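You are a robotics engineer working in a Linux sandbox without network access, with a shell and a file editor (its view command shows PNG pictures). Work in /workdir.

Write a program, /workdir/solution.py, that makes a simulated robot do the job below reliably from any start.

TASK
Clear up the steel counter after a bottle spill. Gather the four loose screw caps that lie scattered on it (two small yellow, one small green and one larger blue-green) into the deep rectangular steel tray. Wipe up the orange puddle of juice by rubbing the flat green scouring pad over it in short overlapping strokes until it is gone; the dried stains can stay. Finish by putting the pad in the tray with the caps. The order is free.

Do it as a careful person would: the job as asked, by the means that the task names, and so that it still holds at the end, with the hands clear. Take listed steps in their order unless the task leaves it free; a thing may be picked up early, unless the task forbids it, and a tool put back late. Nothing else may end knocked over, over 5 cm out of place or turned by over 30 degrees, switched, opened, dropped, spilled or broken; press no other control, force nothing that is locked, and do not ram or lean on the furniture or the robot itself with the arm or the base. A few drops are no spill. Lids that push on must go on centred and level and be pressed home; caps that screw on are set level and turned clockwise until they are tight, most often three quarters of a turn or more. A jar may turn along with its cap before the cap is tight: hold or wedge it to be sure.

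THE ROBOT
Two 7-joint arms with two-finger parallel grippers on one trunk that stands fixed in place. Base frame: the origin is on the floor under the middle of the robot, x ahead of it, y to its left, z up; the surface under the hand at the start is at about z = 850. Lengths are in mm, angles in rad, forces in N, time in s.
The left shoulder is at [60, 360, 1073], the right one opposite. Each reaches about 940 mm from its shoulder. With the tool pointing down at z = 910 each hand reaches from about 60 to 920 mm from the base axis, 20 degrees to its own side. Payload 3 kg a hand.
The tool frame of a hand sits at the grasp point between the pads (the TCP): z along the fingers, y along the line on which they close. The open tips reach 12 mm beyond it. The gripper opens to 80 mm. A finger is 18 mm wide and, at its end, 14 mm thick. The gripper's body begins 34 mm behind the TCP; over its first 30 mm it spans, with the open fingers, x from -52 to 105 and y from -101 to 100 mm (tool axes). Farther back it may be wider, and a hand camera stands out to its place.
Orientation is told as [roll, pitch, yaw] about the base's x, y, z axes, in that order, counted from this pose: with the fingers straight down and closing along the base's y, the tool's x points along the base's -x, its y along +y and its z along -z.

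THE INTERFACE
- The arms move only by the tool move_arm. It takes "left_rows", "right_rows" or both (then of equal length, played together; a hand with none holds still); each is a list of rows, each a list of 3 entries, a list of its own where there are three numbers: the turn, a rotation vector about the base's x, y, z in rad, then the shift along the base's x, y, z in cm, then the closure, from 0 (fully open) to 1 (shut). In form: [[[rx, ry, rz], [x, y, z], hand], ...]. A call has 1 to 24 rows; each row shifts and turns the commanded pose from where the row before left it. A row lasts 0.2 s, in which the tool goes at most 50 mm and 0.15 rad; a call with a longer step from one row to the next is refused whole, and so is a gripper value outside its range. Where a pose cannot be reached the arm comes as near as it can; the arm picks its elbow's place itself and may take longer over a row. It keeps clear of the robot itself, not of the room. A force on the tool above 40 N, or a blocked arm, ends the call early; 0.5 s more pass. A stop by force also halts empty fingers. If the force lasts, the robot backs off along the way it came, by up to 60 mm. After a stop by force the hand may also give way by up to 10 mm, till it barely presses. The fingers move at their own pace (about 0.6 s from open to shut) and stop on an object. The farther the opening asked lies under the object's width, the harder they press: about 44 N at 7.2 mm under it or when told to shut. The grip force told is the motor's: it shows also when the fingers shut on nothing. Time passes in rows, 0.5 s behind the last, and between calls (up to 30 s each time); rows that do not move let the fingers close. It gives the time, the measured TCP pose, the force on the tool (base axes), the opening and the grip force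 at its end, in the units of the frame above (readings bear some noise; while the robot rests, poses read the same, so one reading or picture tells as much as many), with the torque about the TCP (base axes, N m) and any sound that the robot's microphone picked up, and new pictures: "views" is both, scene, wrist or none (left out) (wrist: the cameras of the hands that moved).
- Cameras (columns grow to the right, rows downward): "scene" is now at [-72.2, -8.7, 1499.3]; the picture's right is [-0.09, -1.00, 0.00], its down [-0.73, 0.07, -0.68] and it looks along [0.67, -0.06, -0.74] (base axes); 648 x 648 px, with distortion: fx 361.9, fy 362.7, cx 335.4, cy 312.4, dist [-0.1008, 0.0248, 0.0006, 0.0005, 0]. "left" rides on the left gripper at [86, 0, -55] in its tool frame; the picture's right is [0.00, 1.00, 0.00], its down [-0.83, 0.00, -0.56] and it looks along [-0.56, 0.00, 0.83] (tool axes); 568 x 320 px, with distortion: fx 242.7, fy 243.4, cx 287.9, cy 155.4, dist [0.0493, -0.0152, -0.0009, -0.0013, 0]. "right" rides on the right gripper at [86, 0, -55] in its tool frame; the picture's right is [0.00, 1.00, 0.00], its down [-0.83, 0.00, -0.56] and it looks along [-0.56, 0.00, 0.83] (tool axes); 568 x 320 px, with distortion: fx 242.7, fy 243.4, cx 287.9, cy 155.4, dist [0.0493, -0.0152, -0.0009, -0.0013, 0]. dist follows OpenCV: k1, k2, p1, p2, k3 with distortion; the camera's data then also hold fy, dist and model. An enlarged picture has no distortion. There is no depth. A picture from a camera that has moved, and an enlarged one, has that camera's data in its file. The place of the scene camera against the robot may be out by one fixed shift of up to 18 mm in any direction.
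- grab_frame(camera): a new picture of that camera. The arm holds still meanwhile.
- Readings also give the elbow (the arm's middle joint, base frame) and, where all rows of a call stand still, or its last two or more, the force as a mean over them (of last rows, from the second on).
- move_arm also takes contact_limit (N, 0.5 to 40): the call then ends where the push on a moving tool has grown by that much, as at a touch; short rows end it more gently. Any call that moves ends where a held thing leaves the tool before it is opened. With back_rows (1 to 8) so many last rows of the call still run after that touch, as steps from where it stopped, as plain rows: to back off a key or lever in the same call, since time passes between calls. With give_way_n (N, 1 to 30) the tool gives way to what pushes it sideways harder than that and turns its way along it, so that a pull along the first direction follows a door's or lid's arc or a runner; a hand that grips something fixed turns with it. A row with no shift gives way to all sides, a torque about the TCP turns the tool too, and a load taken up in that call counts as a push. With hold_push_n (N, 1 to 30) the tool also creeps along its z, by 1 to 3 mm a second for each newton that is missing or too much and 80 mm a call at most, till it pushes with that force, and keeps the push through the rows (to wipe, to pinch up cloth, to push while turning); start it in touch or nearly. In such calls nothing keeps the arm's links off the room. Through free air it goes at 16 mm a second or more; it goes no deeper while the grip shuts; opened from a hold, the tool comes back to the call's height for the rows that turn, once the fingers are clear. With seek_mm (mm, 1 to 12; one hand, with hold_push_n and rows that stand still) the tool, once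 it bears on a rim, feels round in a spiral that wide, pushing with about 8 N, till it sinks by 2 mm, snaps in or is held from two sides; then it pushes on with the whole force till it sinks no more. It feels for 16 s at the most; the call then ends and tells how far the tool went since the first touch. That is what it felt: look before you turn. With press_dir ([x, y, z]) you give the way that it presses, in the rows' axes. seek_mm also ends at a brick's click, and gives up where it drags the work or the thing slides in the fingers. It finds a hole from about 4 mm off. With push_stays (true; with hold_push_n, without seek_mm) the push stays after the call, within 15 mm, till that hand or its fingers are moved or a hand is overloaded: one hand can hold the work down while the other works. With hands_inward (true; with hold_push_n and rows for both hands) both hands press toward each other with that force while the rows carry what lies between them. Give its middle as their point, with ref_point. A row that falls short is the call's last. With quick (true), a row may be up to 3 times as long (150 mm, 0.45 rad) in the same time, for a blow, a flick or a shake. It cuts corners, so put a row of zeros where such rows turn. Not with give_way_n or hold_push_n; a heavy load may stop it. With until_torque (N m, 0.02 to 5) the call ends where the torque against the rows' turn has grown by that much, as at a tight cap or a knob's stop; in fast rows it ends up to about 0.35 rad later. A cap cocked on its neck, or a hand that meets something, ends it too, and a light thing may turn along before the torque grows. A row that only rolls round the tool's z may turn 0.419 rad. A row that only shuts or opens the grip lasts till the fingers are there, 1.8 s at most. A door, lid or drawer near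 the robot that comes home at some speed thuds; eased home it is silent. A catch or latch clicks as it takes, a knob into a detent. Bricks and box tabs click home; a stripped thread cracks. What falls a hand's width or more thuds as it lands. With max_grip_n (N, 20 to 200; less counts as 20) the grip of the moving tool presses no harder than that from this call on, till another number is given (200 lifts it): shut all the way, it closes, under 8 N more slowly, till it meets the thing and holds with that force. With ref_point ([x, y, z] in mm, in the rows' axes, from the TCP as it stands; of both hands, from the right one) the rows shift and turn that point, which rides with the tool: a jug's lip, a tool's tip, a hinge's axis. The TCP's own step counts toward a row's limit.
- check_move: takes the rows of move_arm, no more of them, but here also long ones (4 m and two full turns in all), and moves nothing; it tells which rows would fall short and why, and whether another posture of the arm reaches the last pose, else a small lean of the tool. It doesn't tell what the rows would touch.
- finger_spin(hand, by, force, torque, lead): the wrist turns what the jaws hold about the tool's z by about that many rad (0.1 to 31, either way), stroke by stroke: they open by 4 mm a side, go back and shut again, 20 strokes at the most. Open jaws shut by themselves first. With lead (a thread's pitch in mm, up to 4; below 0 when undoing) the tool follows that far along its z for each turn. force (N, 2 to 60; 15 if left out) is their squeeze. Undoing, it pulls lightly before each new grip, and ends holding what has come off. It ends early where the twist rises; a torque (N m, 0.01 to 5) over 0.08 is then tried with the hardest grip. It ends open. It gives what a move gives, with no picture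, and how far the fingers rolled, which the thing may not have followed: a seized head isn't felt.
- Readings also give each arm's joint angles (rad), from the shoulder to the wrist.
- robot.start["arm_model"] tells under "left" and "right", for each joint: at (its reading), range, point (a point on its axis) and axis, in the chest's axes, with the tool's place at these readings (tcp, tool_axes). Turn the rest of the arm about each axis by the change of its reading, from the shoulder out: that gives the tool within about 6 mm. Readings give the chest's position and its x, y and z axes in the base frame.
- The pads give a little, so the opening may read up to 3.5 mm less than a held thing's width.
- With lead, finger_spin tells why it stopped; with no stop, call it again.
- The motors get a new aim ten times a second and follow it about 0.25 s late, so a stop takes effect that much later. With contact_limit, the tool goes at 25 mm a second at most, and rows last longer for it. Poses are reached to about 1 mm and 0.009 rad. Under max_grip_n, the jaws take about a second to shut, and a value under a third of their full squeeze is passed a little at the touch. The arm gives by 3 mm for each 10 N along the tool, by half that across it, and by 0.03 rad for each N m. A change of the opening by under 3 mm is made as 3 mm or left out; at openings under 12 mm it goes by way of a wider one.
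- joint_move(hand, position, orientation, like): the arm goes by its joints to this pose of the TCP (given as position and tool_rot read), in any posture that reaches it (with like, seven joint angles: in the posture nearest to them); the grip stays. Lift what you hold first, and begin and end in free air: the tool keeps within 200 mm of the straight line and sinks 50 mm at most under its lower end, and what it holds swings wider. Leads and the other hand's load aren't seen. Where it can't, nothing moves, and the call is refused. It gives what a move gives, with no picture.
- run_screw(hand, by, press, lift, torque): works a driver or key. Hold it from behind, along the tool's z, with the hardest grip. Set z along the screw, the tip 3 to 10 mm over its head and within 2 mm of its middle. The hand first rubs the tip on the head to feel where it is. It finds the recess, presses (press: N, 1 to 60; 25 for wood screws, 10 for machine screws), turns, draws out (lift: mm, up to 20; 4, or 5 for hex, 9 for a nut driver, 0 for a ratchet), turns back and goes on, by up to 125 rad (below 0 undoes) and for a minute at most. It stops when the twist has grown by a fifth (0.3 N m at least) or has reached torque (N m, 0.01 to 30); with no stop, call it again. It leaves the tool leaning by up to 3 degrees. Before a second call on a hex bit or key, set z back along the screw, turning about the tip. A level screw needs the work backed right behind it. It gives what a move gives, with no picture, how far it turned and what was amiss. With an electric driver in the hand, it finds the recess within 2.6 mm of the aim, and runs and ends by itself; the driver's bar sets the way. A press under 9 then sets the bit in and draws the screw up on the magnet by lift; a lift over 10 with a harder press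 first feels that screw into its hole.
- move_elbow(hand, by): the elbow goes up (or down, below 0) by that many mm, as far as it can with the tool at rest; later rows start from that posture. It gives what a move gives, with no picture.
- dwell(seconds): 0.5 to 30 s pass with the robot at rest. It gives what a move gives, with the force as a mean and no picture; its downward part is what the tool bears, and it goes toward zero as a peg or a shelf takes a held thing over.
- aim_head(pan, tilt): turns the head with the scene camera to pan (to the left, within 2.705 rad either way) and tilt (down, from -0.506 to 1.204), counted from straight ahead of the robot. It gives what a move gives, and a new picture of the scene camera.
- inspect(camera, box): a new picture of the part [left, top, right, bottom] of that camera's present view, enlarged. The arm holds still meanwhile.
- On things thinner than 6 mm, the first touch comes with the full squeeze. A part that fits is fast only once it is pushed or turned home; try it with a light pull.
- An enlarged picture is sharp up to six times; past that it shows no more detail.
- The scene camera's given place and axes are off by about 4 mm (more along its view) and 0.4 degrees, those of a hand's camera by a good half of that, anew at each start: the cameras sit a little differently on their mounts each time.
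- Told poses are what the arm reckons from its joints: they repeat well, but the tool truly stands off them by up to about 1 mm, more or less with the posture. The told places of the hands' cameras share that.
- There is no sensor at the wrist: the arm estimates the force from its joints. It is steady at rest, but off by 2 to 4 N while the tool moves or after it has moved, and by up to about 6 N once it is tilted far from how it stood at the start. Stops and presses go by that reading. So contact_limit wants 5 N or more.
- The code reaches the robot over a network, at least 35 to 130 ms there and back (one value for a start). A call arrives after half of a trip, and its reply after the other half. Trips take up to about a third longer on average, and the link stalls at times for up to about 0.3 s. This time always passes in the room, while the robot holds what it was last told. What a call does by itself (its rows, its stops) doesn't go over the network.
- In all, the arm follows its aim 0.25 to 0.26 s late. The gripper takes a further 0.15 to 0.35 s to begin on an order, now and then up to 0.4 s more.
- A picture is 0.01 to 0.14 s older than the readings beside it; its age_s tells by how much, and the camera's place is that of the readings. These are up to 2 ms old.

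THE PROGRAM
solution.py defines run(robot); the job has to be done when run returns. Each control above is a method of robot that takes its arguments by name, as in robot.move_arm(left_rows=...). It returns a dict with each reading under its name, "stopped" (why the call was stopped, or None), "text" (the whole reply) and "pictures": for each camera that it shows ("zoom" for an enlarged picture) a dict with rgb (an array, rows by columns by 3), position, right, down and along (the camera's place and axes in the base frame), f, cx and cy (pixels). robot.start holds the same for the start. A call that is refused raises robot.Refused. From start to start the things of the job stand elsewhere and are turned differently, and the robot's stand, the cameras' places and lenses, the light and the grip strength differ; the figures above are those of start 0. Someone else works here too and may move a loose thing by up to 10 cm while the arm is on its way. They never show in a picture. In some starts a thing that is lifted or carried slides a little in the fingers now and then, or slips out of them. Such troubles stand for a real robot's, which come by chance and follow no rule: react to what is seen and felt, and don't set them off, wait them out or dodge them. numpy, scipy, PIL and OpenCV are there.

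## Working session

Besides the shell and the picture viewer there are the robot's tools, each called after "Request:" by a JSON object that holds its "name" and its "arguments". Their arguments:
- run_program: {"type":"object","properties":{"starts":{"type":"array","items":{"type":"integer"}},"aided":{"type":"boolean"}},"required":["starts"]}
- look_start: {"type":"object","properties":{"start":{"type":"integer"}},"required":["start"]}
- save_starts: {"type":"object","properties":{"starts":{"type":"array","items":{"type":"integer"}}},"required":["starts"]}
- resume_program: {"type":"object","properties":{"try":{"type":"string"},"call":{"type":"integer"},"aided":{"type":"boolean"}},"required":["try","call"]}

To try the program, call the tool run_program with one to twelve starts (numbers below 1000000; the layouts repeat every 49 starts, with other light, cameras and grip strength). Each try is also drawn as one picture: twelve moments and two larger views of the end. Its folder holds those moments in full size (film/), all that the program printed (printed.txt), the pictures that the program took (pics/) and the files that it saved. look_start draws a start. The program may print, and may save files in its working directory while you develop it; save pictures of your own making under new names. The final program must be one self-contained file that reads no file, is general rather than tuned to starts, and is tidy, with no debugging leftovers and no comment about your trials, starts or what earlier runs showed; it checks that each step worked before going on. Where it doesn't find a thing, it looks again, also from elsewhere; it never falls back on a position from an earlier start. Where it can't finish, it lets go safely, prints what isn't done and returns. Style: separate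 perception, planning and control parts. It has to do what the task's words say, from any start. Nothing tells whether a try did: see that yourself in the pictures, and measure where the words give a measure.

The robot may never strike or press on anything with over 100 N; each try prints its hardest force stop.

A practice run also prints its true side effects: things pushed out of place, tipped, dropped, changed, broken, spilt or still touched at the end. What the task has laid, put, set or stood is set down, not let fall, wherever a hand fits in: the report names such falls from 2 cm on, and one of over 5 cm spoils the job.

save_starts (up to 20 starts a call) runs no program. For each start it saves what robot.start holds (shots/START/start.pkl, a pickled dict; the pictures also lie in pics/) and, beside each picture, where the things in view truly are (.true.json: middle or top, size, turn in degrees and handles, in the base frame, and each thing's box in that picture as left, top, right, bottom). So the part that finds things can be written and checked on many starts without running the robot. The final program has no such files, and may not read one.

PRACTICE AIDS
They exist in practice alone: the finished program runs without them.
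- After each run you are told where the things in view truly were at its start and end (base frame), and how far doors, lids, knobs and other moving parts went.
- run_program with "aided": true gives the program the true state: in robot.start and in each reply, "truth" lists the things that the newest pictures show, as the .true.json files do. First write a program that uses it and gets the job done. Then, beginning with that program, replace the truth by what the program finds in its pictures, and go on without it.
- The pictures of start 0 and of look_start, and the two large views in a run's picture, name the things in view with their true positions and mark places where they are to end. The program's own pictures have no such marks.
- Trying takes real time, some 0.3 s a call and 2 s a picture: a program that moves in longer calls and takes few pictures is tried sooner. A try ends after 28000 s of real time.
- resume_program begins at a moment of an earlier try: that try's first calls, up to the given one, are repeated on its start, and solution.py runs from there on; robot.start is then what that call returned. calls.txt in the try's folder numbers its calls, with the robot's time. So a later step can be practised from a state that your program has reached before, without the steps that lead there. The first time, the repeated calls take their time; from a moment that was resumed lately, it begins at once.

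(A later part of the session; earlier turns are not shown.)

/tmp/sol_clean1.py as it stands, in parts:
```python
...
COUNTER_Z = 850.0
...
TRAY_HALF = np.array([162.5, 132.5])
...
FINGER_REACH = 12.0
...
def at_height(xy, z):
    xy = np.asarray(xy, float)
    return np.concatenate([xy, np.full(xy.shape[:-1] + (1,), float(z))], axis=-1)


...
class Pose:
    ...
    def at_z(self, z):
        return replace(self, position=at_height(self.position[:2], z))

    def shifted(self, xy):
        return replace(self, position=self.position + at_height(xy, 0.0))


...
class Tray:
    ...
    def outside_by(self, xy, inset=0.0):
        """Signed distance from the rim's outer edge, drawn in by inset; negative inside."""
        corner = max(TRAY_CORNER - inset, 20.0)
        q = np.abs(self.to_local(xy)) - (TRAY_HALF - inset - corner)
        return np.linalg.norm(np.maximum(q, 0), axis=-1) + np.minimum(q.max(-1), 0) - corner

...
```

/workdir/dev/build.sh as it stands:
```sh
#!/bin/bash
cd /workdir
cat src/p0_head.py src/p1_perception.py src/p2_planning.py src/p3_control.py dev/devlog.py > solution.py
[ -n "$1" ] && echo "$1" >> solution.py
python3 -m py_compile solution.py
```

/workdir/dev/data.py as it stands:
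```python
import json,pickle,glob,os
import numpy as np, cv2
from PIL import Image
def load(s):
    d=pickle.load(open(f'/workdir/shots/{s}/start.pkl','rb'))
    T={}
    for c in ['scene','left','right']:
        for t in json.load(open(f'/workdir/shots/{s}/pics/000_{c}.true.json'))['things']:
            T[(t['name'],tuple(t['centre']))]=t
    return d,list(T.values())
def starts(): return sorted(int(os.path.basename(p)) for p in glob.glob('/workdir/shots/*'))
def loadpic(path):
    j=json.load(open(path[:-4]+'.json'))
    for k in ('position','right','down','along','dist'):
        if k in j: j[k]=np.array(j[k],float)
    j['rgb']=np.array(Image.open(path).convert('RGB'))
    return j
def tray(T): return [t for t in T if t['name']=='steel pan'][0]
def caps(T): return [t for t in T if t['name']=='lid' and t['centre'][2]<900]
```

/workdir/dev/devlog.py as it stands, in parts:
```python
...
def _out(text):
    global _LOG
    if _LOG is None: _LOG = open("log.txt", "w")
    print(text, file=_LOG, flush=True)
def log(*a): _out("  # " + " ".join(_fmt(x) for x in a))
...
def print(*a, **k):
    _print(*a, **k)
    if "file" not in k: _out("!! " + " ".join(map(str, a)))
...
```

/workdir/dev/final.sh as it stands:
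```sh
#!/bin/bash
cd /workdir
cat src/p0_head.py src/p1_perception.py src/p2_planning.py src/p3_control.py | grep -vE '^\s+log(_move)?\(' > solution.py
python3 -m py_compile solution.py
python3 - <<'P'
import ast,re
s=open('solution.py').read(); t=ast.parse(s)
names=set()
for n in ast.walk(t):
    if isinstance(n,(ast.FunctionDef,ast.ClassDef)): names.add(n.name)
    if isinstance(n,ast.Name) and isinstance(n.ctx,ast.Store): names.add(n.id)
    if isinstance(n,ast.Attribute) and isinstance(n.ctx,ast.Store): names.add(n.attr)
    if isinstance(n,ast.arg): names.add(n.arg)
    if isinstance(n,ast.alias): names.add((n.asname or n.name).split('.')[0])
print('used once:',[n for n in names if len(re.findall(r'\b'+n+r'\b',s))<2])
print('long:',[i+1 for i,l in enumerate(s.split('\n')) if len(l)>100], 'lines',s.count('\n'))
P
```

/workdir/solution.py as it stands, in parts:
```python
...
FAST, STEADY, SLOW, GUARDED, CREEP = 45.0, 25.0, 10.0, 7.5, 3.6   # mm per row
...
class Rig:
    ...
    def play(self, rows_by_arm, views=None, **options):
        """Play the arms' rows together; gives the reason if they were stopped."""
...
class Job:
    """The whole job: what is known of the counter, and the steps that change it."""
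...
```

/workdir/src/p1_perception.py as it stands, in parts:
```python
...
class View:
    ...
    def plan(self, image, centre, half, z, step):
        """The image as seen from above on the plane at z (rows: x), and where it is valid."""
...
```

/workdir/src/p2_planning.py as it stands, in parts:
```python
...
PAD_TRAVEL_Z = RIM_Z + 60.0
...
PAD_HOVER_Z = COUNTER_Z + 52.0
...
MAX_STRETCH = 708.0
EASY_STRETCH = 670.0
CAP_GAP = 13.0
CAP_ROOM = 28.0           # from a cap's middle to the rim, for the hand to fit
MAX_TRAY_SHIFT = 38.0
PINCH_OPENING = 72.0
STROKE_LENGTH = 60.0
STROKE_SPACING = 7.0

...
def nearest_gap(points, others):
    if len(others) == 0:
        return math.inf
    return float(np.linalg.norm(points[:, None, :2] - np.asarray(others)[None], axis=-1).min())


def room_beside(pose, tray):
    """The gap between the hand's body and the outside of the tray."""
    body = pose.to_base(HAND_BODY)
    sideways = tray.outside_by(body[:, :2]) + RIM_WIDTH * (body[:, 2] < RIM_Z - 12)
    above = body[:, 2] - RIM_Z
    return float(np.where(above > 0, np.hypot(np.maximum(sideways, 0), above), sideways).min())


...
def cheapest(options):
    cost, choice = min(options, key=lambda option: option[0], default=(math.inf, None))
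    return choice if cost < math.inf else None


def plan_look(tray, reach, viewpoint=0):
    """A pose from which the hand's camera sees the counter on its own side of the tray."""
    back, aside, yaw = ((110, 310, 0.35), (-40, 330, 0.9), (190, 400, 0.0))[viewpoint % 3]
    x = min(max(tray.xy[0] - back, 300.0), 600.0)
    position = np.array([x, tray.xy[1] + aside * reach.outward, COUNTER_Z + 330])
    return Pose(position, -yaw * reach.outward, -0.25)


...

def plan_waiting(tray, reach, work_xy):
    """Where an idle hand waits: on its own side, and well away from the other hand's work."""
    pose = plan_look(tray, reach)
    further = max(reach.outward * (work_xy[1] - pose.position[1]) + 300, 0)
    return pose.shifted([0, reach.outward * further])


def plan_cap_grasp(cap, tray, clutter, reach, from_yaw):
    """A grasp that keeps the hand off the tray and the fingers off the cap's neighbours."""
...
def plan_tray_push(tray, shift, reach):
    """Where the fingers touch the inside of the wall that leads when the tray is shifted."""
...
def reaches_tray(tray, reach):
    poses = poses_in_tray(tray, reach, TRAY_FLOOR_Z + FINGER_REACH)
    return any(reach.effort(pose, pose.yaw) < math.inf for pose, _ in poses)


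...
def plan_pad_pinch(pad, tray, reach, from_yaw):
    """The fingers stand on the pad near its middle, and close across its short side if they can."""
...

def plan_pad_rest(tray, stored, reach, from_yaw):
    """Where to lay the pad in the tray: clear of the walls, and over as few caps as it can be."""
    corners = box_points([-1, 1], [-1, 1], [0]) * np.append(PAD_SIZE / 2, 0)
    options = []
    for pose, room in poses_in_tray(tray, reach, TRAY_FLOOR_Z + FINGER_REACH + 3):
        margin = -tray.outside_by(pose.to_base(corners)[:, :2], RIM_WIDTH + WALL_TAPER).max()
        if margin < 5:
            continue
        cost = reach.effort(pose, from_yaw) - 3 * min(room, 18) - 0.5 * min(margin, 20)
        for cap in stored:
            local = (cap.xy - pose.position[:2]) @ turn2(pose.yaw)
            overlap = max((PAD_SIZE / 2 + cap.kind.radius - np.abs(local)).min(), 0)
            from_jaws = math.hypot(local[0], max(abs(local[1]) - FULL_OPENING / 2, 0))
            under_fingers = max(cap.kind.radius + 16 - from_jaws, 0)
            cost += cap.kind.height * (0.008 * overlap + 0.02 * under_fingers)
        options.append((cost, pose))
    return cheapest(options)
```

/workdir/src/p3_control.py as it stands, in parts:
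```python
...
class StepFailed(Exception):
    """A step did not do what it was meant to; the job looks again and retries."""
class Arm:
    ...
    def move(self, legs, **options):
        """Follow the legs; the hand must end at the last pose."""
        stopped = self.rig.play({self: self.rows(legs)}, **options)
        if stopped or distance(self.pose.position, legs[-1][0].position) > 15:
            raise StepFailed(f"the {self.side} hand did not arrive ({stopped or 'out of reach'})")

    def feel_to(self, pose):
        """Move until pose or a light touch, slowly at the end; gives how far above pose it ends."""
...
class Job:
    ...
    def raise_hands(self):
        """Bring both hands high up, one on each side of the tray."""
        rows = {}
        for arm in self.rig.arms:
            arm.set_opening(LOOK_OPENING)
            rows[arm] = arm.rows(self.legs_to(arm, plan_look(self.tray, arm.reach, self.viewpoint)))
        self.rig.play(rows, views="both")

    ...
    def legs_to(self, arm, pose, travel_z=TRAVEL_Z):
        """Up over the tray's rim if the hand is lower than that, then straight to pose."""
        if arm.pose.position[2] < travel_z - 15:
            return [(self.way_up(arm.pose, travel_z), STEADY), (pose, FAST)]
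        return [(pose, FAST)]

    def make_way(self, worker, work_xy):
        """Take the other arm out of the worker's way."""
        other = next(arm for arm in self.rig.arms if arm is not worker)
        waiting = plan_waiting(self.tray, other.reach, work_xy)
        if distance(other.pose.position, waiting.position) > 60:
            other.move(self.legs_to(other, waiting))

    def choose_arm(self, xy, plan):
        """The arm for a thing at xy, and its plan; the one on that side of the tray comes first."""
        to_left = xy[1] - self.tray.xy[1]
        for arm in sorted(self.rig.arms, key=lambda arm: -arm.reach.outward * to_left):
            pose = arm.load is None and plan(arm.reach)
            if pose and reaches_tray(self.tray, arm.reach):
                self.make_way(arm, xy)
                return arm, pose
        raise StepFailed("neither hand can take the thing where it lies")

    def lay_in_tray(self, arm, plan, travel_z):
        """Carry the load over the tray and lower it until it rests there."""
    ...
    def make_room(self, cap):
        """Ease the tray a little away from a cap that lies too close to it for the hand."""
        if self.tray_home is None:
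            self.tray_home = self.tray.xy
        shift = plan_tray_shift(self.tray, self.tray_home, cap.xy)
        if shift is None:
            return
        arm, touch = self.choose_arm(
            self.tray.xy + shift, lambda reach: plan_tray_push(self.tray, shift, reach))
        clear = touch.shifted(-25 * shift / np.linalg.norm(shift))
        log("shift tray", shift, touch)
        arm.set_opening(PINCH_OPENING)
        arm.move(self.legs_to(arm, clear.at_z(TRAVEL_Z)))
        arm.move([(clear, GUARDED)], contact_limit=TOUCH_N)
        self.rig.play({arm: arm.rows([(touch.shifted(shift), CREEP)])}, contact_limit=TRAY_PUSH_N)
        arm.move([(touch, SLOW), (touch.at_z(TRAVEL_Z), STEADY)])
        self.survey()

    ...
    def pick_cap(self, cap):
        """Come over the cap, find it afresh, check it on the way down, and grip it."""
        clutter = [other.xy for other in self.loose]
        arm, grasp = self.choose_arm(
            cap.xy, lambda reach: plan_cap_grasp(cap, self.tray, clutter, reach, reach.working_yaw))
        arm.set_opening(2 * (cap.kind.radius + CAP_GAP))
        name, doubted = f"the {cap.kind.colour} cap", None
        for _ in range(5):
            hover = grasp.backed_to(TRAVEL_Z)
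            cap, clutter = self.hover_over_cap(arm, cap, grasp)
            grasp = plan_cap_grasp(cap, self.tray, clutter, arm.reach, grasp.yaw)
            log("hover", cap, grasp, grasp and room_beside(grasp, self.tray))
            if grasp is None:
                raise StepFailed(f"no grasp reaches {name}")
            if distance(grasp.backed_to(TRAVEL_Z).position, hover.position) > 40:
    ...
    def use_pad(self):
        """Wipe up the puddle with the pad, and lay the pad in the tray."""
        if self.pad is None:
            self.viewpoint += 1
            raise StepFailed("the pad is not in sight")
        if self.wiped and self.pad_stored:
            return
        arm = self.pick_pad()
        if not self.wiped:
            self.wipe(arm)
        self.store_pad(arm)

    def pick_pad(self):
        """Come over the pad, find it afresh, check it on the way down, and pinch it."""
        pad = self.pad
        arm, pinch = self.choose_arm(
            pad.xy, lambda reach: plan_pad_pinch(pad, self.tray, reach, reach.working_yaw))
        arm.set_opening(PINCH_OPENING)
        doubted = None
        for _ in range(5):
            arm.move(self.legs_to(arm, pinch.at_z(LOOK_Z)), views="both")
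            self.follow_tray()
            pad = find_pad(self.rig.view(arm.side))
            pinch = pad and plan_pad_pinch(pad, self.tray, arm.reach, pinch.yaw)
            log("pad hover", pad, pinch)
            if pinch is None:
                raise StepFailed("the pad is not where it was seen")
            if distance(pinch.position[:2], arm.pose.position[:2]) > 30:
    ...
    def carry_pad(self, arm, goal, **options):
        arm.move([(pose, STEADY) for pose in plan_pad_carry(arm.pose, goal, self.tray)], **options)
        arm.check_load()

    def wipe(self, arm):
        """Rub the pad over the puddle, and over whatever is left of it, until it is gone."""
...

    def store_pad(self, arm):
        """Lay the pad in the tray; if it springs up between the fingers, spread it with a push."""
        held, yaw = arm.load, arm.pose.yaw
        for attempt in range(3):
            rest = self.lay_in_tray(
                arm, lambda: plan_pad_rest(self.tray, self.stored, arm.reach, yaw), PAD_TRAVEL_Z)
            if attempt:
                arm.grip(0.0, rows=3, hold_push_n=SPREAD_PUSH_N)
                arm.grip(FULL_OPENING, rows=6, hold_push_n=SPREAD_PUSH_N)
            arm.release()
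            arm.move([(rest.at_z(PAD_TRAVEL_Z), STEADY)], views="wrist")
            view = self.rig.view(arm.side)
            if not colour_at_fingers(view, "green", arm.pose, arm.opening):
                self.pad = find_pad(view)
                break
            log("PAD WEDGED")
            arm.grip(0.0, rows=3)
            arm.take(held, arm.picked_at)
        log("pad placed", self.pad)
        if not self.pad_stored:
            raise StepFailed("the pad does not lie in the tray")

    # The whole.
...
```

```bash
cd /workdir; cp -r src dev/src_v2; python3 - <<'E'
import re
def sub(path, old, new):
    s=open(path).read(); assert s.count(old)==1,(s.count(old),old); open(path,'w').write(s.replace(old,new))
P='src/p2_planning.py'; C='src/p3_control.py'
sub(P,'''def plan_waiting(tray, reach, work_xy):
    """Where an idle hand waits: on its own side, and well away from the other hand's work."""
    pose = plan_look(tray, reach)
    further = max(reach.outward * (work_xy[1] - pose.position[1]) + 300, 0)
    return pose.shifted([0, reach.outward * further])
''','''def plan_waiting(tray, reach, busy):
    """Where an idle hand waits: on its own side, and well away from the other hand's places."""
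    pose = plan_look(tray, reach)
    further = max(reach.outward * (place[1] - pose.position[1]) + HANDS_APART for place in busy)
    return pose.shifted([0, reach.outward * max(further, 0)])
''')
sub(P,'''EASY_STRETCH = 670.0
''','''EASY_STRETCH = 670.0
HANDS_APART = 300.0
''')
sub(P,'''PINCH_OPENING = 72.0
''','''PINCH_OPENING = 72.0
PAD_ROOM = 140.0          # from the pad's middle to the rim, for either hand to fit
''')
sub(P,'''def plan_pad_rest(tray''','''def plan_pad_relay(pinch, tray, loose):
    """Where, between its old place and the tray, to leave the pad for the other hand."""
    options = []
    for xy in np.linspace(pinch.position[:2], tray.xy, 40):
        pose = Pose(at_height(xy, COUNTER_Z + FINGER_REACH + 3), pinch.yaw)
        crowding = max(PAD_ROOM - nearest_gap(xy[None], [cap.xy for cap in loose]), 0)
        if room_beside(pose, tray) > 5:
            options.append((abs(tray.outside_by(xy) - PAD_ROOM) + 2 * crowding, pose))
    return cheapest(options) or pinch


def plan_pad_rest(tray''')
sub(C,'''        """Bring both hands high up, one on each side of the tray."""
        rows = {}
''','''        """Bring both hands high up, one on each side of the tray; one that is across goes first."""
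        for arm in self.rig.arms:
            if arm.reach.outward * (self.tray.xy[1] - arm.pose.position[1]) > TRAY_HALF[1] / 2:
                self.make_way(arm, self.tray.xy)
                arm.move(self.legs_to(arm, plan_look(self.tray, arm.reach)))
        rows = {}
''')
sub(C,'''        """Take the other arm out of the worker's way."""
        other = next(arm for arm in self.rig.arms if arm is not worker)
        waiting = plan_waiting(self.tray, other.reach, work_xy)
''','''        """Take the other arm clear of where the worker is, and of where it is going."""
        other = next(arm for arm in self.rig.arms if arm is not worker)
        waiting = plan_waiting(self.tray, other.reach, [worker.pose.position, work_xy])
''')
sub(C,'''    def choose_arm(self, xy, plan):
        """The arm for a thing at xy, and its plan; the one on that side of the tray comes first."""
        to_left = xy[1] - self.tray.xy[1]
        for arm in sorted(self.rig.arms, key=lambda arm: -arm.reach.outward * to_left):
            pose = arm.load is None and plan(arm.reach)
            if pose and reaches_tray(self.tray, arm.reach):
                self.make_way(arm, xy)
                return arm, pose
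        raise StepFailed("neither hand can take the thing where it lies")
''','''    def arms_for(self, xy):
        """Both arms, the one on xy's side of the tray first."""
        to_left = xy[1] - self.tray.xy[1]
        return sorted(self.rig.arms, key=lambda arm: -arm.reach.outward * to_left)

    def carriers_for(self, xy):
        """Those of the arms that reach into the tray, the one on xy's side first."""
        return [arm for arm in self.arms_for(xy) if reaches_tray(self.tray, arm.reach)]

    def choose_arm(self, arms, xy, plan):
        """The first of the arms that is free and has a plan for the thing at xy, and that plan."""
        for arm in arms:
            pose = arm.load is None and plan(arm.reach)
            if pose:
                self.make_way(arm, xy)
                return arm, pose
        raise StepFailed("neither hand can take the thing where it lies")
''')
sub(C,'''        arm, touch = self.choose_arm(
            self.tray.xy + shift, lambda reach: plan_tray_push(self.tray, shift, reach))
''','''        goal = self.tray.xy + shift
        arm, touch = self.choose_arm(
            self.carriers_for(goal), goal, lambda reach: plan_tray_push(self.tray, shift, reach))
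''')
sub(C,'''        arm, grasp = self.choose_arm(
            cap.xy, lambda reach: plan_cap_grasp(cap, self.tray, clutter, reach, reach.working_yaw))
''','''        arm, grasp = self.choose_arm(
            self.carriers_for(cap.xy), cap.xy,
            lambda reach: plan_cap_grasp(cap, self.tray, clutter, reach, reach.working_yaw))
''')
sub(C,'''        if self.pad is None:
            self.viewpoint += 1
            raise StepFailed("the pad is not in sight")
        if self.wiped and self.pad_stored:
            return
        arm = self.pick_pad()
        if not self.wiped:
            self.wipe(arm)
        self.store_pad(arm)

    def pick_pad(self):
        """Come over the pad, find it afresh, check it on the way down, and pinch it."""
        pad = self.pad
        arm, pinch = self.choose_arm(
            pad.xy, lambda reach: plan_pad_pinch(pad, self.tray, reach, reach.working_yaw))
''','''        if self.wiped and self.pad_stored:
            return
        arm = self.pick_pad()
        if not self.wiped:
            self.wipe(arm)
        if not reaches_tray(self.tray, arm.reach):
            self.leave_pad(arm, self.lower_pad_beside_tray)
            arm = self.pick_pad()
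        self.leave_pad(arm, self.lower_pad_into_tray)
        if not self.pad_stored:
            raise StepFailed("the pad does not lie in the tray")

    def pick_pad(self):
        """Come over the pad, find it afresh, check it on the way down, and pinch it."""
        pad = self.pad
        if pad is None:
            self.viewpoint += 1
            raise StepFailed("the pad is not in sight")
        arms = (self.carriers_for(pad.xy) if self.wiped else []) + self.arms_for(pad.xy)
        arm, pinch = self.choose_arm(
            arms, pad.xy, lambda reach: plan_pad_pinch(pad, self.tray, reach, reach.working_yaw))
''')
sub(C,'''    def store_pad(self, arm):
        """Lay the pad in the tray; if it springs up between the fingers, spread it with a push."""
        held, yaw = arm.load, arm.pose.yaw
        for attempt in range(3):
            rest = self.lay_in_tray(
                arm, lambda: plan_pad_rest(self.tray, self.stored, arm.reach, yaw), PAD_TRAVEL_Z)
''','''    def lower_pad_into_tray(self, arm):
        yaw = arm.pose.yaw
        return self.lay_in_tray(
            arm, lambda: plan_pad_rest(self.tray, self.stored, arm.reach, yaw), PAD_TRAVEL_Z)

    def lower_pad_beside_tray(self, arm):
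        """For a hand that does not reach the tray: bring the pad to where the other one gets it."""
        rest = plan_pad_relay(arm.picked_at, self.tray, self.loose)
        log("relay", rest)
        self.carry_pad(arm, rest.at_z(PAD_HOVER_Z))
        arm.feel_to(rest)
        return rest

    def leave_pad(self, arm, lower):
        """Lower the pad and let go; if it springs up between the fingers, spread it with a push."""
        held = arm.load
        for attempt in range(3):
            rest = lower(arm)
''')
sub(C,'''        log("pad placed", self.pad)
        if not self.pad_stored:
            raise StepFailed("the pad does not lie in the tray")
''','''        log("pad placed", self.pad)
''')
E
dev/final.sh; dev/build.sh; cat dev/exp_drop.py | head -50
```

```text
used once: []
long: [] lines 1509


def dev_drops(what, budget):
    state = {"left": budget, "rng": None, "skip": False}
    play = Rig.play
    def faulty(self, rows_by_arm, views=None, **options):
        if state["rng"] is None: state["rng"] = np.random.default_rng(int(abs(self.arms[0].pose.position[0]) * 10))
        rng = state["rng"]
        arm, rows = next(iter(rows_by_arm.items()))
        moving = sum(np.linalg.norm(r[1]) for r in rows) > 8
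        if len(rows_by_arm) == 1 and isinstance(arm.load, what) and arm.holds_load and not options and moving and state["left"] and rng.random() < 0.6:
            state["left"] -= 1
            k = int(rng.integers(2, max(3, len(rows) - 2)))
            play(self, {arm: rows[:k]})
            _out(f"DROP at {_fmt(arm.pose)} outside {0}")
            c = arm.closure
            arm.grip(arm.opening + (8 if what is Cap else 40)); arm.closure = c
            play(self, {arm: arm.still_rows(1)}, views=views)
            return "injected slip"
        return play(self, rows_by_arm, views, **options)
    Rig.play = faulty


def dev_wall():
    gather = Job.gather_caps
    def go(self):
        if not getattr(self, "done_it", 0):
            self.done_it = 1
            cap = min([c for c in self.loose if c.sightings > 1], key=lambda c: self.tray.outside_by(c.xy))
            local = self.tray.to_local(cap.xy); side = np.argmax(np.abs(local) - TRAY_HALF)
            towards = np.sign(local[side]) * turn2(self.tray.yaw)[:, side]
            shift = towards * (self.tray.outside_by(cap.xy) + 6)
            global plan_tray_shift
            keep = plan_tray_shift; plan_tray_shift = lambda *a: shift
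            self.make_room(cap); plan_tray_shift = keep; self.tray_home = None
        gather(self)
    Job.gather_caps = go
```

```bash
cd /workdir; cat > dev/exp_far.py <<'E'


def dev_far():
    global reaches_tray
    real = reaches_tray
    reaches_tray = lambda tray, reach: reach.outward < 0 and real(tray, reach)
    store = Job.store_cap
    state = {}
    def go(self, arm):
        left = self.rig.arms[0]
        jam = int(abs(self.rig.robot.start["left_position"][0]) * 10) % 2
        if jam and not state and arm.pose.position[1] > self.tray.xy[1] + 150:
            state["done"] = 1
            _out("INJECT JAM")
            keep = Job.make_way
            try:
                self.rig.play({left: left.rows([(plan_look(self.tray, left.reach), FAST)])})
                Job.make_way = lambda *a: None
                return store(self, arm)
            finally:
                Job.make_way = keep
        return store(self, arm)
    Job.store_cap = go
dev_far()
E
dev/build.sh; cat dev/exp_far.py >> solution.py; python3 -m py_compile solution.py; python3 - <<'E'
import sys; sys.path.insert(0,'/workdir/dev')
import data
for s in (3805,11,2,18,9,17,35585,543510,13,14,5,6):
    d,T=data.load(s); print(s,int(abs(d['left_position'][0])*10)%2)
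E
```

```text
3805 0
11 1
2 0
18 1
9 0
17 1
35585 1
543510 0
13 0
14 0
5 1
6 0
```

Request:
{"name": "run_program", "arguments": {"starts": [3805,11,2,18,9,17,14,5], "aided": true}}

```text
start 3805: the program ran to its end; ended at 223 s after 80 calls; force stops 0; side effects: none; picture: runs/032_start3805/film.png
truly, at the start (base frame, mm): lid middle [497.0, 30.0, 855.0], turned -90.0 degrees; steel pan middle [665.0, -240.0, 900.0], turned -5.0 degrees; lid middle [527.0, -450.0, 855.0], turned -90.0 degrees; lid middle [627.0, -460.0, 861.0], turned -90.0 degrees; lid middle [597.0, 40.0, 855.0], turned -90.0 degrees; scouring pad middle [700.0, 120.0, 855.0]
truly, at the end (base frame, mm): lid middle [589.0, -233.0, 859.0], turned -20.0 degrees; steel pan middle [665.0, -240.0, 900.0], turned -5.0 degrees; lid middle [766.0, -222.0, 859.0], turned -67.0 degrees; lid middle [620.0, -171.0, 865.0], turned -122.0 degrees; lid middle [749.0, -255.0, 859.0], turned 157.0 degrees; scouring pad middle [663.0, -232.0, 866.0]; nail brush middle [737.0, -600.0, 867.0], turned -102.0 degrees
truly, parts that move: kitchen scale tare button slides from 0 (shut) to 2 (open) mm: -0 at the start, -0 to -0 on the way, -0 at the end; fridge power switch turns from -9 (shut) to 9 (open) degrees: 9 at the start, 9 to 9 on the way, 9 at the end; fridge thermostat dial turns from -60 (shut) to 60 (open) degrees: 0 at the start, 0 to 0 on the way, 0 at the end; first fridge door turns from 0 (shut) to 105 (open) degrees: 0 at the start, 0 to 0 on the way, 0 at the end
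The caps and the pad are in the tray, and the puddle is wiped up.

start 11: the program ran to its end; ended at 272 s after 98 calls; force stops 0; side effects: none; picture: runs/032_start11/film.png
truly, at the start (base frame, mm): lid middle [381.0, 30.0, 855.0], turned -90.0 degrees; steel pan middle [590.0, -254.0, 900.0], turned 7.0 degrees; lid middle [411.0, -450.0, 855.0], turned -90.0 degrees; lid middle [511.0, -460.0, 861.0], turned -90.0 degrees; lid middle [481.0, 40.0, 855.0], turned -90.0 degrees; scouring pad middle [650.0, 120.0, 855.0]; nail brush middle [621.0, -600.0, 867.0], turned -102.0 degrees
truly, at the end (base frame, mm): lid middle [664.0, -246.0, 859.0], turned -170.0 degrees; steel pan middle [590.0, -254.0, 900.0], turned 7.0 degrees; lid middle [522.0, -254.0, 859.0], turned -48.0 degrees; lid middle [628.0, -187.0, 865.0], turned -70.0 degrees; lid middle [501.0, -270.0, 859.0], turned 20.0 degrees; scouring pad middle [574.0, -246.0, 869.0]; nail brush middle [621.0, -600.0, 867.0], turned -102.0 degrees; dish brush middle [631.0, -790.0, 870.0], turned -86.0 degrees
truly, parts that move: kitchen scale tare button slides from 0 (shut) to 2 (open) mm: -0 at the start, -0 to -0 on the way, -0 at the end; sanitiser bottle trigger turns from 0 (shut) to 20 (open) degrees: -0 at the start, -0 to -0 on the way, -0 at the end; fridge power switch turns from -9 (shut) to 9 (open) degrees: 9 at the start, 9 to 9 on the way, 9 at the end; fridge thermostat dial turns from -60 (shut) to 60 (open) degrees: 0 at the start, 0 to 0 on the way, 0 at the end; first fridge door turns from 0 (shut) to 105 (open) degrees: 0 at the start, 0 to 0 on the way, 0 at the end
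Looking again: the right hand did not arrive (out of reach).
The caps and the pad are in the tray, and the puddle is wiped up.

start 2: the program ran to its end; ended at 226 s after 81 calls; force stops 0; side effects: none; picture: runs/032_start2/film.png
truly, at the start (base frame, mm): lid middle [498.0, 80.0, 855.0], turned -90.0 degrees; steel pan middle [650.0, -155.0, 900.0], turned -2.0 degrees; lid middle [528.0, -400.0, 855.0], turned -90.0 degrees; lid middle [628.0, -410.0, 861.0], turned -90.0 degrees; lid middle [598.0, 90.0, 855.0], turned -90.0 degrees; scouring pad middle [700.0, 170.0, 855.0]
truly, at the end (base frame, mm): lid middle [734.0, -163.0, 859.0], turned -40.0 degrees; steel pan middle [650.0, -155.0, 900.0], turned -2.0 degrees; lid middle [560.0, -139.0, 859.0], turned -92.0 degrees; lid middle [729.0, -90.0, 865.0], turned -55.0 degrees; lid middle [554.0, -165.0, 859.0], turned -55.0 degrees; scouring pad middle [639.0, -159.0, 861.0]; nail brush middle [738.0, -550.0, 867.0], turned -102.0 degrees
truly, parts that move: kitchen scale tare button slides from 0 (shut) to 2 (open) mm: -0 at the start, -0 to -0 on the way, -0 at the end; fridge power switch turns from -9 (shut) to 9 (open) degrees: 9 at the start, 9 to 9 on the way, 9 at the end; fridge thermostat dial turns from -60 (shut) to 60 (open) degrees: 0 at the start, 0 to 0 on the way, 0 at the end; first fridge door turns from 0 (shut) to 105 (open) degrees: 0 at the start, 0 to 0 on the way, 0 at the end
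The caps and the pad are in the tray, and the puddle is wiped up.

start 18: the program ran to its end; ended at 290 s after 109 calls; force stops 0; side effects: none; picture: runs/032_start18/film.png
truly, at the start (base frame, mm): lid middle [478.0, 80.0, 855.0], turned -90.0 degrees; steel pan middle [598.0, -207.0, 900.0], turned -174.0 degrees; lid middle [508.0, -400.0, 855.0], turned -90.0 degrees; lid middle [608.0, -410.0, 861.0], turned -90.0 degrees; lid middle [578.0, 90.0, 855.0], turned -90.0 degrees; scouring pad middle [700.0, 170.0, 855.0]
truly, at the end (base frame, mm): lid middle [689.0, -204.0, 859.0], turned -171.0 degrees; steel pan middle [598.0, -207.0, 900.0], turned -174.0 degrees; lid middle [540.0, -159.0, 865.0], turned -98.0 degrees; lid middle [522.0, -216.0, 859.0], turned 10.0 degrees; scouring pad middle [618.0, -195.0, 863.0]; nail brush middle [718.0, -550.0, 867.0], turned -102.0 degrees
truly, parts that move: fridge power switch turns from -9 (shut) to 9 (open) degrees: 9 at the start, 9 to 9 on the way, 9 at the end; kitchen scale tare button slides from 0 (shut) to 2 (open) mm: -0 at the start, -0 to -0 on the way, -0 at the end; fridge thermostat dial turns from -60 (shut) to 60 (open) degrees: 0 at the start, 0 to 0 on the way, 0 at the end; first fridge door turns from 0 (shut) to 105 (open) degrees: 0 at the start, 0 to 0 on the way, 0 at the end
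Looking again: the right hand did not arrive (out of reach).
Looking again: the left hand does not hold its load.
The caps and the pad are in the tray, and the puddle is wiped up.

start 9: the program ran to its end; ended at 342 s after 119 calls; force stops 0; side effects: none; picture: runs/032_start9/film.png
truly, at the start (base frame, mm): lid middle [375.0, 130.0, 855.0], turned -90.0 degrees; steel pan middle [518.0, -92.0, 900.0], turned -95.0 degrees; lid middle [405.0, -350.0, 855.0], turned -90.0 degrees; lid middle [505.0, -360.0, 861.0], turned -90.0 degrees; lid middle [475.0, 140.0, 855.0], turned -90.0 degrees; scouring pad middle [650.0, 220.0, 855.0]; teaspoon middle [785.0, 350.0, 857.0], turned -80.0 degrees; clear tub lid middle [935.0, 340.0, 956.0], turned -87.0 degrees; mug middle [890.0, -280.0, 1497.0], turned -140.0 degrees; tumbler middle [770.0, 550.0, 896.0], turned -90.0 degrees; side plate middle [950.0, -80.0, 1460.0], turned -113.0 degrees; side plate middle [950.0, -80.0, 1466.0], turned -69.0 degrees; clear tub middle [935.0, 340.0, 900.0], turned -87.0 degrees; side plate middle [950.0, -80.0, 1472.0], turned -88.0 degrees; side plate middle [950.0, -80.0, 1479.0], turned -115.0 degrees
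truly, at the end (base frame, mm): steel pan middle [518.0, -92.0, 900.0], turned -95.0 degrees; lid middle [566.0, -121.0, 859.0], turned 170.0 degrees; lid middle [457.0, -158.0, 865.0], turned -18.0 degrees; lid middle [475.0, 140.0, 855.0], turned -90.0 degrees; scouring pad middle [527.0, -70.0, 866.0]; nail brush middle [615.0, -500.0, 867.0], turned -102.0 degrees; teaspoon middle [785.0, 350.0, 857.0], turned -80.0 degrees; sanitiser bottle trigger middle [979.0, -384.0, 1075.0], turned to -0.0 degrees (shut 0.0, open 20.0); dish brush middle [625.0, -690.0, 870.0], turned -86.0 degrees; used mug middle [865.0, -320.0, 897.0], turned 110.0 degrees; steel scourer middle [882.0, -451.0, 866.0]; clear tub lid middle [935.0, 340.0, 956.0], turned -87.0 degrees
truly, parts that move: kitchen scale tare button slides from 0 (shut) to 2 (open) mm: -0 at the start, -0 to -0 on the way, -0 at the end; fridge power switch turns from -9 (shut) to 9 (open) degrees: 9 at the start, 9 to 9 on the way, 9 at the end; fridge thermostat dial turns from -60 (shut) to 60 (open) degrees: 0 at the start, 0 to 0 on the way, 0 at the end; first fridge door turns from 0 (shut) to 105 (open) degrees: 0 at the start, 0 to 0 on the way, 0 at the end; sanitiser bottle trigger turns from 0 (shut) to 20 (open) degrees: -0 at the start, -0 to -0 on the way, -0 at the end
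Looking again: no grasp reaches the green cap.
Looking again: neither hand can take the thing where it lies.
Looking again: neither hand can take the thing where it lies.
Looking again: neither hand can take the thing where it lies.
Looking again: neither hand can take the thing where it lies.
Looking again: neither hand can take the thing where it lies.
Looking again: a cap is not in sight.
Looking again: a cap is not in sight.
Looking again: a cap is not in sight.
Looking again: a cap is not in sight.
Looking again: a cap is not in sight.
Looking again: a cap is not in sight.
Looking again: a cap is not in sight.
Looking again: a cap is not in sight.
Looking again: a cap is not in sight.
Looking again: a cap is not in sight.
Not done: a yellow cap is not in the tray.

start 17: the program ran to its end; ended at 258 s after 97 calls; force stops 0; side effects: none; picture: runs/032_start17/film.png
truly, at the start (base frame, mm): lid middle [436.0, 80.0, 855.0], turned -90.0 degrees; steel pan middle [611.0, -155.0, 900.0], turned 58.0 degrees; lid middle [466.0, -400.0, 855.0], turned -90.0 degrees; lid middle [566.0, -410.0, 861.0], turned -90.0 degrees; lid middle [536.0, 90.0, 855.0], turned -90.0 degrees; scouring pad middle [700.0, 170.0, 855.0]; teaspoon middle [846.0, 300.0, 857.0], turned -80.0 degrees; nail brush middle [676.0, -550.0, 867.0], turned -102.0 degrees
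truly, at the end (base frame, mm): lid middle [660.0, -76.0, 859.0], turned -79.0 degrees; steel pan middle [611.0, -155.0, 900.0], turned 58.0 degrees; lid middle [634.0, -216.0, 859.0], turned 147.0 degrees; lid middle [536.0, -169.0, 865.0], turned -6.0 degrees; lid middle [595.0, -193.0, 859.0], turned -95.0 degrees; scouring pad middle [612.0, -129.0, 859.0]; nail brush middle [676.0, -550.0, 867.0], turned -102.0 degrees
truly, parts that move: kitchen scale tare button slides from 0 (shut) to 2 (open) mm: -0 at the start, -0 to -0 on the way, -0 at the end; fridge power switch turns from -9 (shut) to 9 (open) degrees: 9 at the start, 9 to 9 on the way, 9 at the end; fridge thermostat dial turns from -60 (shut) to 60 (open) degrees: 0 at the start, 0 to 0 on the way, 0 at the end; first fridge door turns from 0 (shut) to 105 (open) degrees: 0 at the start, 0 to 0 on the way, 0 at the end
Looking again: the right hand did not arrive (out of reach).
The caps and the pad are in the tray, and the puddle is wiped up.

start 14: the program ran to its end; ended at 214 s after 80 calls; force stops 0; side effects: none; picture: runs/032_start14/film.png
truly, at the start (base frame, mm): lid middle [441.0, 80.0, 855.0], turned -90.0 degrees; steel pan middle [588.0, -189.0, 900.0], turned 178.0 degrees; lid middle [471.0, -400.0, 855.0], turned -90.0 degrees; lid middle [571.0, -410.0, 861.0], turned -90.0 degrees; lid middle [541.0, 90.0, 855.0], turned -90.0 degrees; scouring pad middle [650.0, 170.0, 855.0]; nail brush middle [681.0, -550.0, 867.0], turned -102.0 degrees
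truly, at the end (base frame, mm): lid middle [504.0, -192.0, 859.0], turned 23.0 degrees; steel pan middle [588.0, -189.0, 900.0], turned 178.0 degrees; lid middle [522.0, -172.0, 859.0], turned -100.0 degrees; lid middle [642.0, -120.0, 865.0], turned -67.0 degrees; lid middle [661.0, -192.0, 859.0], turned 180.0 degrees; scouring pad middle [592.0, -190.0, 864.0]; nail brush middle [681.0, -550.0, 867.0], turned -102.0 degrees
truly, parts that move: kitchen scale tare button slides from 0 (shut) to 2 (open) mm: -0 at the start, -0 to -0 on the way, -0 at the end; fridge power switch turns from -9 (shut) to 9 (open) degrees: 9 at the start, 9 to 9 on the way, 9 at the end; fridge thermostat dial turns from -60 (shut) to 60 (open) degrees: 0 at the start, 0 to 0 on the way, 0 at the end; first fridge door turns from 0 (shut) to 105 (open) degrees: 0 at the start, 0 to 0 on the way, 0 at the end
The caps and the pad are in the tray, and the puddle is wiped up.

start 5: the program ran to its end; ended at 252 s after 96 calls; force stops 0; side effects: none; picture: runs/032_start5/film.png
truly, at the start (base frame, mm): lid middle [422.0, 130.0, 855.0], turned -90.0 degrees; steel pan middle [604.0, -109.0, 900.0], turned -163.0 degrees; lid middle [452.0, -350.0, 855.0], turned -90.0 degrees; lid middle [552.0, -360.0, 861.0], turned -90.0 degrees; lid middle [522.0, 140.0, 855.0], turned -90.0 degrees; scouring pad middle [700.0, 220.0, 855.0]; hand scoop middle [882.0, -120.0, 871.0], turned -85.0 degrees; used mug middle [912.0, -320.0, 897.0], turned 110.0 degrees; sanitiser bottle trigger middle [1026.0, -384.0, 1075.0], turned to -0.0 degrees (shut 0.0, open 20.0); lid middle [1012.0, -180.0, 956.0], turned -90.0 degrees; nail brush middle [662.0, -500.0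, 867.0], turned -102.0 degrees
truly, at the end (base frame, mm): lid middle [677.0, -85.0, 859.0], turned 179.0 degrees; steel pan middle [604.0, -109.0, 900.0], turned -163.0 degrees; lid middle [552.0, -114.0, 859.0], turned -37.0 degrees; lid middle [613.0, -54.0, 865.0], turned -70.0 degrees; lid middle [530.0, -131.0, 859.0], turned 0.0 degrees; scouring pad middle [621.0, -121.0, 869.0]; nail brush middle [662.0, -500.0, 867.0], turned -102.0 degrees
truly, parts that move: sanitiser bottle trigger turns from 0 (shut) to 20 (open) degrees: -0 at the start, -0 to -0 on the way, -0 at the end; kitchen scale tare button slides from 0 (shut) to 2 (open) mm: -0 at the start, -0 to -0 on the way, -0 at the end; fridge power switch turns from -9 (shut) to 9 (open) degrees: 9 at the start, 9 to 9 on the way, 9 at the end; fridge thermostat dial turns from -60 (shut) to 60 (open) degrees: 0 at the start, 0 to 0 on the way, 0 at the end; first fridge door turns from 0 (shut) to 105 (open) degrees: 0 at the start, 0 to 0 on the way, 0 at the end
Looking again: the right hand did not arrive (out of reach).
The caps and the pad are in the tray, and the puddle is wiped up.
```

```bash
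cd /workdir; grep -v "tray fit" runs/032_start18/log.txt | tail -75 | cut -c1-210
```

```text
[289] t=177.3 l Pose[699.1 171.5 868.5]y-82l-0 F=[ 1.4 -0.3  9.4] w=72.2 g=0.2 hold11.0,max_200.0 
[340] t=181.4 l Pose[700.2 171.6 869. ]y-82l0 F=[ 0.7 -0.8 11.1] w=0.0 g=29.0 hold11.0 
!! Looking again: the left hand does not hold its load.
[350] t=182.8 l Pose[700.2 171.6 869. ]y-82l0 F=[ 0.6 -0.7 11.4] w=0.0 g=28.8  
[373] t=185.3 l Pose[700.8 171.5 870.5]y-82l0 F=[-0.7 -1.4  3.6] w=79.6 g=0.2  
[381] t=188.4 l Pose[698.6 172.  989.1]y-82l-0 F=[ 0.5 -1.5  3.5] w=79.7 g=0.2  
[385] t=190.8 l Pose[ 489.7  101.  1180.1]y-20l-14 F=[ 0.  -1.  -0.6] w=13.9 g=0.0  
      T lid[679, -202, 859] steel[598, -207, 900]y-174 lid[625, -196, 859] lid[572, -164, 865] lid[522, -216, 859] scour[677, 166, 855]
[385] t=190.8 r Pose[ 490.5 -518.8 1179.9]y20l-14 F=[ 0.1 -0.2  0.8] w=13.8 g=0.0  
      T lid[679, -202, 859] steel[598, -207, 900]y-174 lid[625, -196, 859] lid[572, -164, 865] lid[522, -216, 859] scour[677, 166, 855]
[388] t=193.7 r Pose[ 601.  -208.5 1110.3]y90l-17 F=[ 1.9 -1.1  0.5] w=80.1 g=0.1  
      T lid[679, -202, 859] steel[598, -207, 900]y-174 lid[625, -196, 859] lid[572, -164, 865] lid[522, -216, 859] scour[677, 166, 855]
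  # survey Tray[ 600.6 -209. ]5.2 stored [yellow[ 522.8 -217.5]0.82x1 yellow[ 628.2 -196.1]0.78x1 green[ 682.6 -202.7]0.81x1 teal[ 573.8 -164.9]0.77x1] loose [green[324.2  81. ]0.68x1] Pad[683.1 172.2]97.4/0.84
[391] t=197.1 r Pose[ 490.7 -519.1 1180.1]y20l-14 F=[ 0.5  0.5 -0.1] w=80.1 g=0.0  
[395] t=199.6 l Pose[ 683.6  173.3 1050.6]y-83l-0 F=[-0.4 -1.4  3.6] w=71.7 g=0.2  
      T lid[679, -202, 859] steel[598, -207, 900]y-174 lid[625, -196, 859] lid[572, -164, 865] lid[522, -216, 859] scour[677, 166, 855]
  # pad hover Pad[675.9 169.2]97.4/0.88 Pose[675.9 169.2 871. ]y-83l0
[396] t=201.1 l Pose[675.5 168.7 995. ]y-83l-0 F=[ 2.5 -0.3  4.6] w=71.7 g=0.0  
[400] t=205.4 l Pose[675.7 169.  901.7]y-83l0 F=[ 0.1 -2.1  4.1] w=71.7 g=0.1 cont8.0 
      T lid[679, -202, 859] steel[598, -207, 900]y-174 lid[625, -196, 859] lid[572, -164, 865] lid[522, -216, 859] scour[677, 166, 855]
  # pad near True
[409] t=208.0 l Pose[676.1 168.3 870.2]y-83l-0 F=[-1.   1.4  8.4] w=71.7 g=0.4 cont8.0 
[423] t=209.5 l Pose[676.6 168.1 868. ]y-83l-0 F=[-1.1  1.8 11.1] w=71.7 g=0.7 hold13.0,max_200.0 
[484] t=213.1 l Pose[677.4 168.4 867.3]y-83l0 F=[-1.5 -0.1 12.5] w=4.9 g=23.3 hold13.0 
[510] t=214.4 l Pose[674.1 170.  899.7]y-83l0 F=[ 0.  -1.7  2.8] w=3.6 g=36.8  
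[533] t=215.8 l Pose[587.3 195.5 902.2]y-83l-0 F=[1.3 0.5 2.6] w=3.6 g=37.2  
[585] t=218.7 l Pose[587.1 195.  871.8]y-83l0 F=[ 1.4 -1.9  7.6] w=3.6 g=37.4 cont8.0 stopped in row 11 (left hand): the force on the tool changed by as much as was asked; the commanded pose now lies on the row
[603] t=219.9 l Pose[587.7 195.1 871.2]y-83l0 F=[ 0.1 -1.2  7.8] w=3.6 g=36.8 hold9.0 
[686] t=225.2 l Pose[536.5 222.3 869.2]y-83l0 F=[ 3.9 -0.5 10. ] w=3.6 g=36.6 hold9.0 
[766] t=230.6 l Pose[552.4 257.5 869.1]y-83l0 F=[-5.6 -0.7  9.2] w=3.6 g=36.5 hold9.0 
[780] t=231.5 l Pose[576.3 263.7 869.2]y-83l0 F=[-4.1 -2.1  7. ] w=3.6 g=37.8 hold9.0 
[799] t=232.8 l Pose[579.  262.8 903.1]y-82l-0 F=[ 1.1 -1.6  1.3] w=3.6 g=37.1  
[827] t=234.6 l Pose[701.2 186.2 902.1]y-83l-0 F=[-2.1  0.6  3. ] w=3.6 g=37.1  
      T lid[679, -202, 859] steel[598, -207, 900]y-174 lid[625, -196, 859] lid[572, -164, 865] lid[522, -216, 859] scour[701, 184, 891]
  # juice left 0 True
  # relay Pose[656.6  72.3 865. ]y-83l0
[855] t=236.3 l Pose[656.9  73.7 902. ]y-83l-0 F=[0.4 0.1 0.6] w=3.6 g=37.2  
[898] t=239.3 l Pose[657.5  71.2 871.4]y-82l0 F=[ 1.7 -0.9  5.7] w=3.6 g=36.7 cont8.0 stopped in row 11 (left hand): the force on the tool changed by as much as was asked; the commanded pose now lies on the row
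[918] t=241.2 l Pose[657.4  71.6 870.4]y-82l0 F=[ 0.7 -0.7  3.7] w=79.2 g=0.1  
[927] t=243.0 l Pose[ 656.    72.9 1009.4]y-82l0 F=[-1.  -0.6  0.5] w=79.6 g=0.0  
      T lid[679, -202, 859] steel[598, -207, 900]y-174 lid[625, -196, 859] lid[572, -164, 865] lid[522, -216, 859] scour[661, 70, 855]
  # pad placed Pad[660.4  69.7]98.4/0.85
[929] t=245.4 l Pose[ 490.4  369.1 1180.4]y-20l-14 F=[ 2.6 -0.6  4.2] w=79.6 g=0.1  
[933] t=249.5 r Pose[ 660.2   69.6 1050.9]y98l0 F=[ 0.8 -1.  -0.8] w=72.4 g=0.0  
      T lid[679, -202, 859] steel[598, -207, 900]y-174 lid[625, -196, 859] lid[572, -164, 865] scour[661, 70, 855]
  # pad hover Pad[663.1  67.2]98.2/0.96 Pose[663.1  67.2 871. ]y98l0
[934] t=251.0 r Pose[663.   66.7 995.4]y98l0 F=[ 1. -1.  0.] w=72.4 g=0.1  
[938] t=255.3 r Pose[662.5  66.7 900.4]y98l-0 F=[ 0.3 -1.2 -0.2] w=72.4 g=0.1 cont8.0 
      T lid[679, -202, 859] steel[598, -207, 900]y-174 lid[625, -196, 859] lid[572, -164, 865] scour[661, 70, 855]
  # pad near True
[953] t=258.5 r Pose[663.7  68.1 870.8]y98l-0 F=[-0.4 -0.7  1.5] w=71.6 g=0.4 cont8.0 
[966] t=260.0 r Pose[664.4  68.6 866.9]y98l0 F=[ 0.1 -1.7 10.9] w=71.6 g=0.8 hold13.0,max_200.0 
[1030] t=264.8 r Pose[665.3  69.  867. ]y98l0 F=[ 0.7 -0.6 13.5] w=3.9 g=37.1 hold13.0 
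[1067] t=266.9 r Pose[661.5  67.6 897.4]y98l-0 F=[ 0.3 -0.1 -0.5] w=3.6 g=37.0  
  # rest Pose[ 614.7 -197.6  868. ]y95l0 17.70 490.08
[1110] t=269.6 r Pose[ 614.1 -198.7 1010.6]y95l-0 F=[ 1.8  1.6 -0.6] w=3.6 g=36.8  
      T lid[679, -202, 859] steel[598, -207, 900]y-174 lid[625, -196, 859] lid[572, -164, 865] lid[522, -216, 859] scour[616, -197, 998]
[1203] t=276.2 r Pose[ 614.6 -195.5  884.7]y95l-0 F=[ 0.  -0.6  3.1] w=3.6 g=37.0 cont8.0 stopped in row 21 (right hand): the force on the tool changed by as much as was asked; the commanded pose now lies on th
[1223] t=278.0 r Pose[ 614.5 -196.4  883.7]y95l-0 F=[-0.5  0.1  2.6] w=79.7 g=0.1  
[1232] t=279.7 r Pose[ 614.1 -197.5 1008.9]y95l-0 F=[-0.1 -1.5 -0.6] w=79.7 g=0.0  
      T lid[689, -204, 859] steel[598, -207, 900]y-174 lid[662, -195, 859] lid[540, -159, 865] lid[522, -216, 859] scour[618, -195, 863]
  # pad placed Pad[ 634.5 -192.6]100.3/0.51
[1235] t=282.5 l Pose[ 490.7  101.7 1179.8]y-20l-14 F=[-1.3 -2.1  3.1] w=14.3 g=0.1  
      T lid[689, -204, 859] steel[598, -207, 900]y-174 lid[540, -159, 865] lid[522, -216, 859] scour[618, -195, 863]
[1235] t=282.5 r Pose[ 491.2 -518.2 1181.1]y20l-14 F=[ 0.2  0.  -0.5] w=14.3 g=0.1  
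      T lid[689, -204, 859] steel[598, -207, 900]y-174 lid[540, -159, 865] lid[522, -216, 859] scour[618, -195, 863]
[1238] t=286.1 r Pose[ 600.5 -210.4 1110.3]y90l-17 F=[ 1.4 -0.3  1.9] w=79.9 g=0.0  
      T lid[689, -204, 859] steel[598, -207, 900]y-174 lid[662, -195, 859] lid[540, -159, 865] lid[522, -216, 859] scour[618, -195, 863]
  # survey Tray[ 601.1 -209.2]4.7 stored [yellow[ 523.3 -217.1]0.82x1 yellow[ 628.8 -196.5]0.78x1 green[ 683.2 -203.6]0.81x1 teal[ 541.3 -159.8]0.77x1] loose [green[324.8  81. ]0.68x1] Pad[ 641.  -227.5]5.0/0.5
[1242] t=290.0 l Pose[ 491.1  100.7 1179.7]y-20l-14 F=[-0.8 -0.3  2.4] w=14.3 g=0.1  
      T lid[689, -204, 859] steel[598, -207, 900]y-174 lid[540, -159, 865] lid[522, -216, 859] scour[618, -195, 863]
[1242] t=290.0 r Pose[ 492.8 -517.5 1179.9]y20l-14 F=[-1.1 -1.1 -1.1] w=13.9 g=0.1  
      T lid[689, -204, 859] steel[598, -207, 900]y-174 lid[540, -159, 865] lid[522, -216, 859] scour[618, -195, 863]
  # juice left 0 True
!! The caps and the pad are in the tray, and the puddle is wiped up.
```

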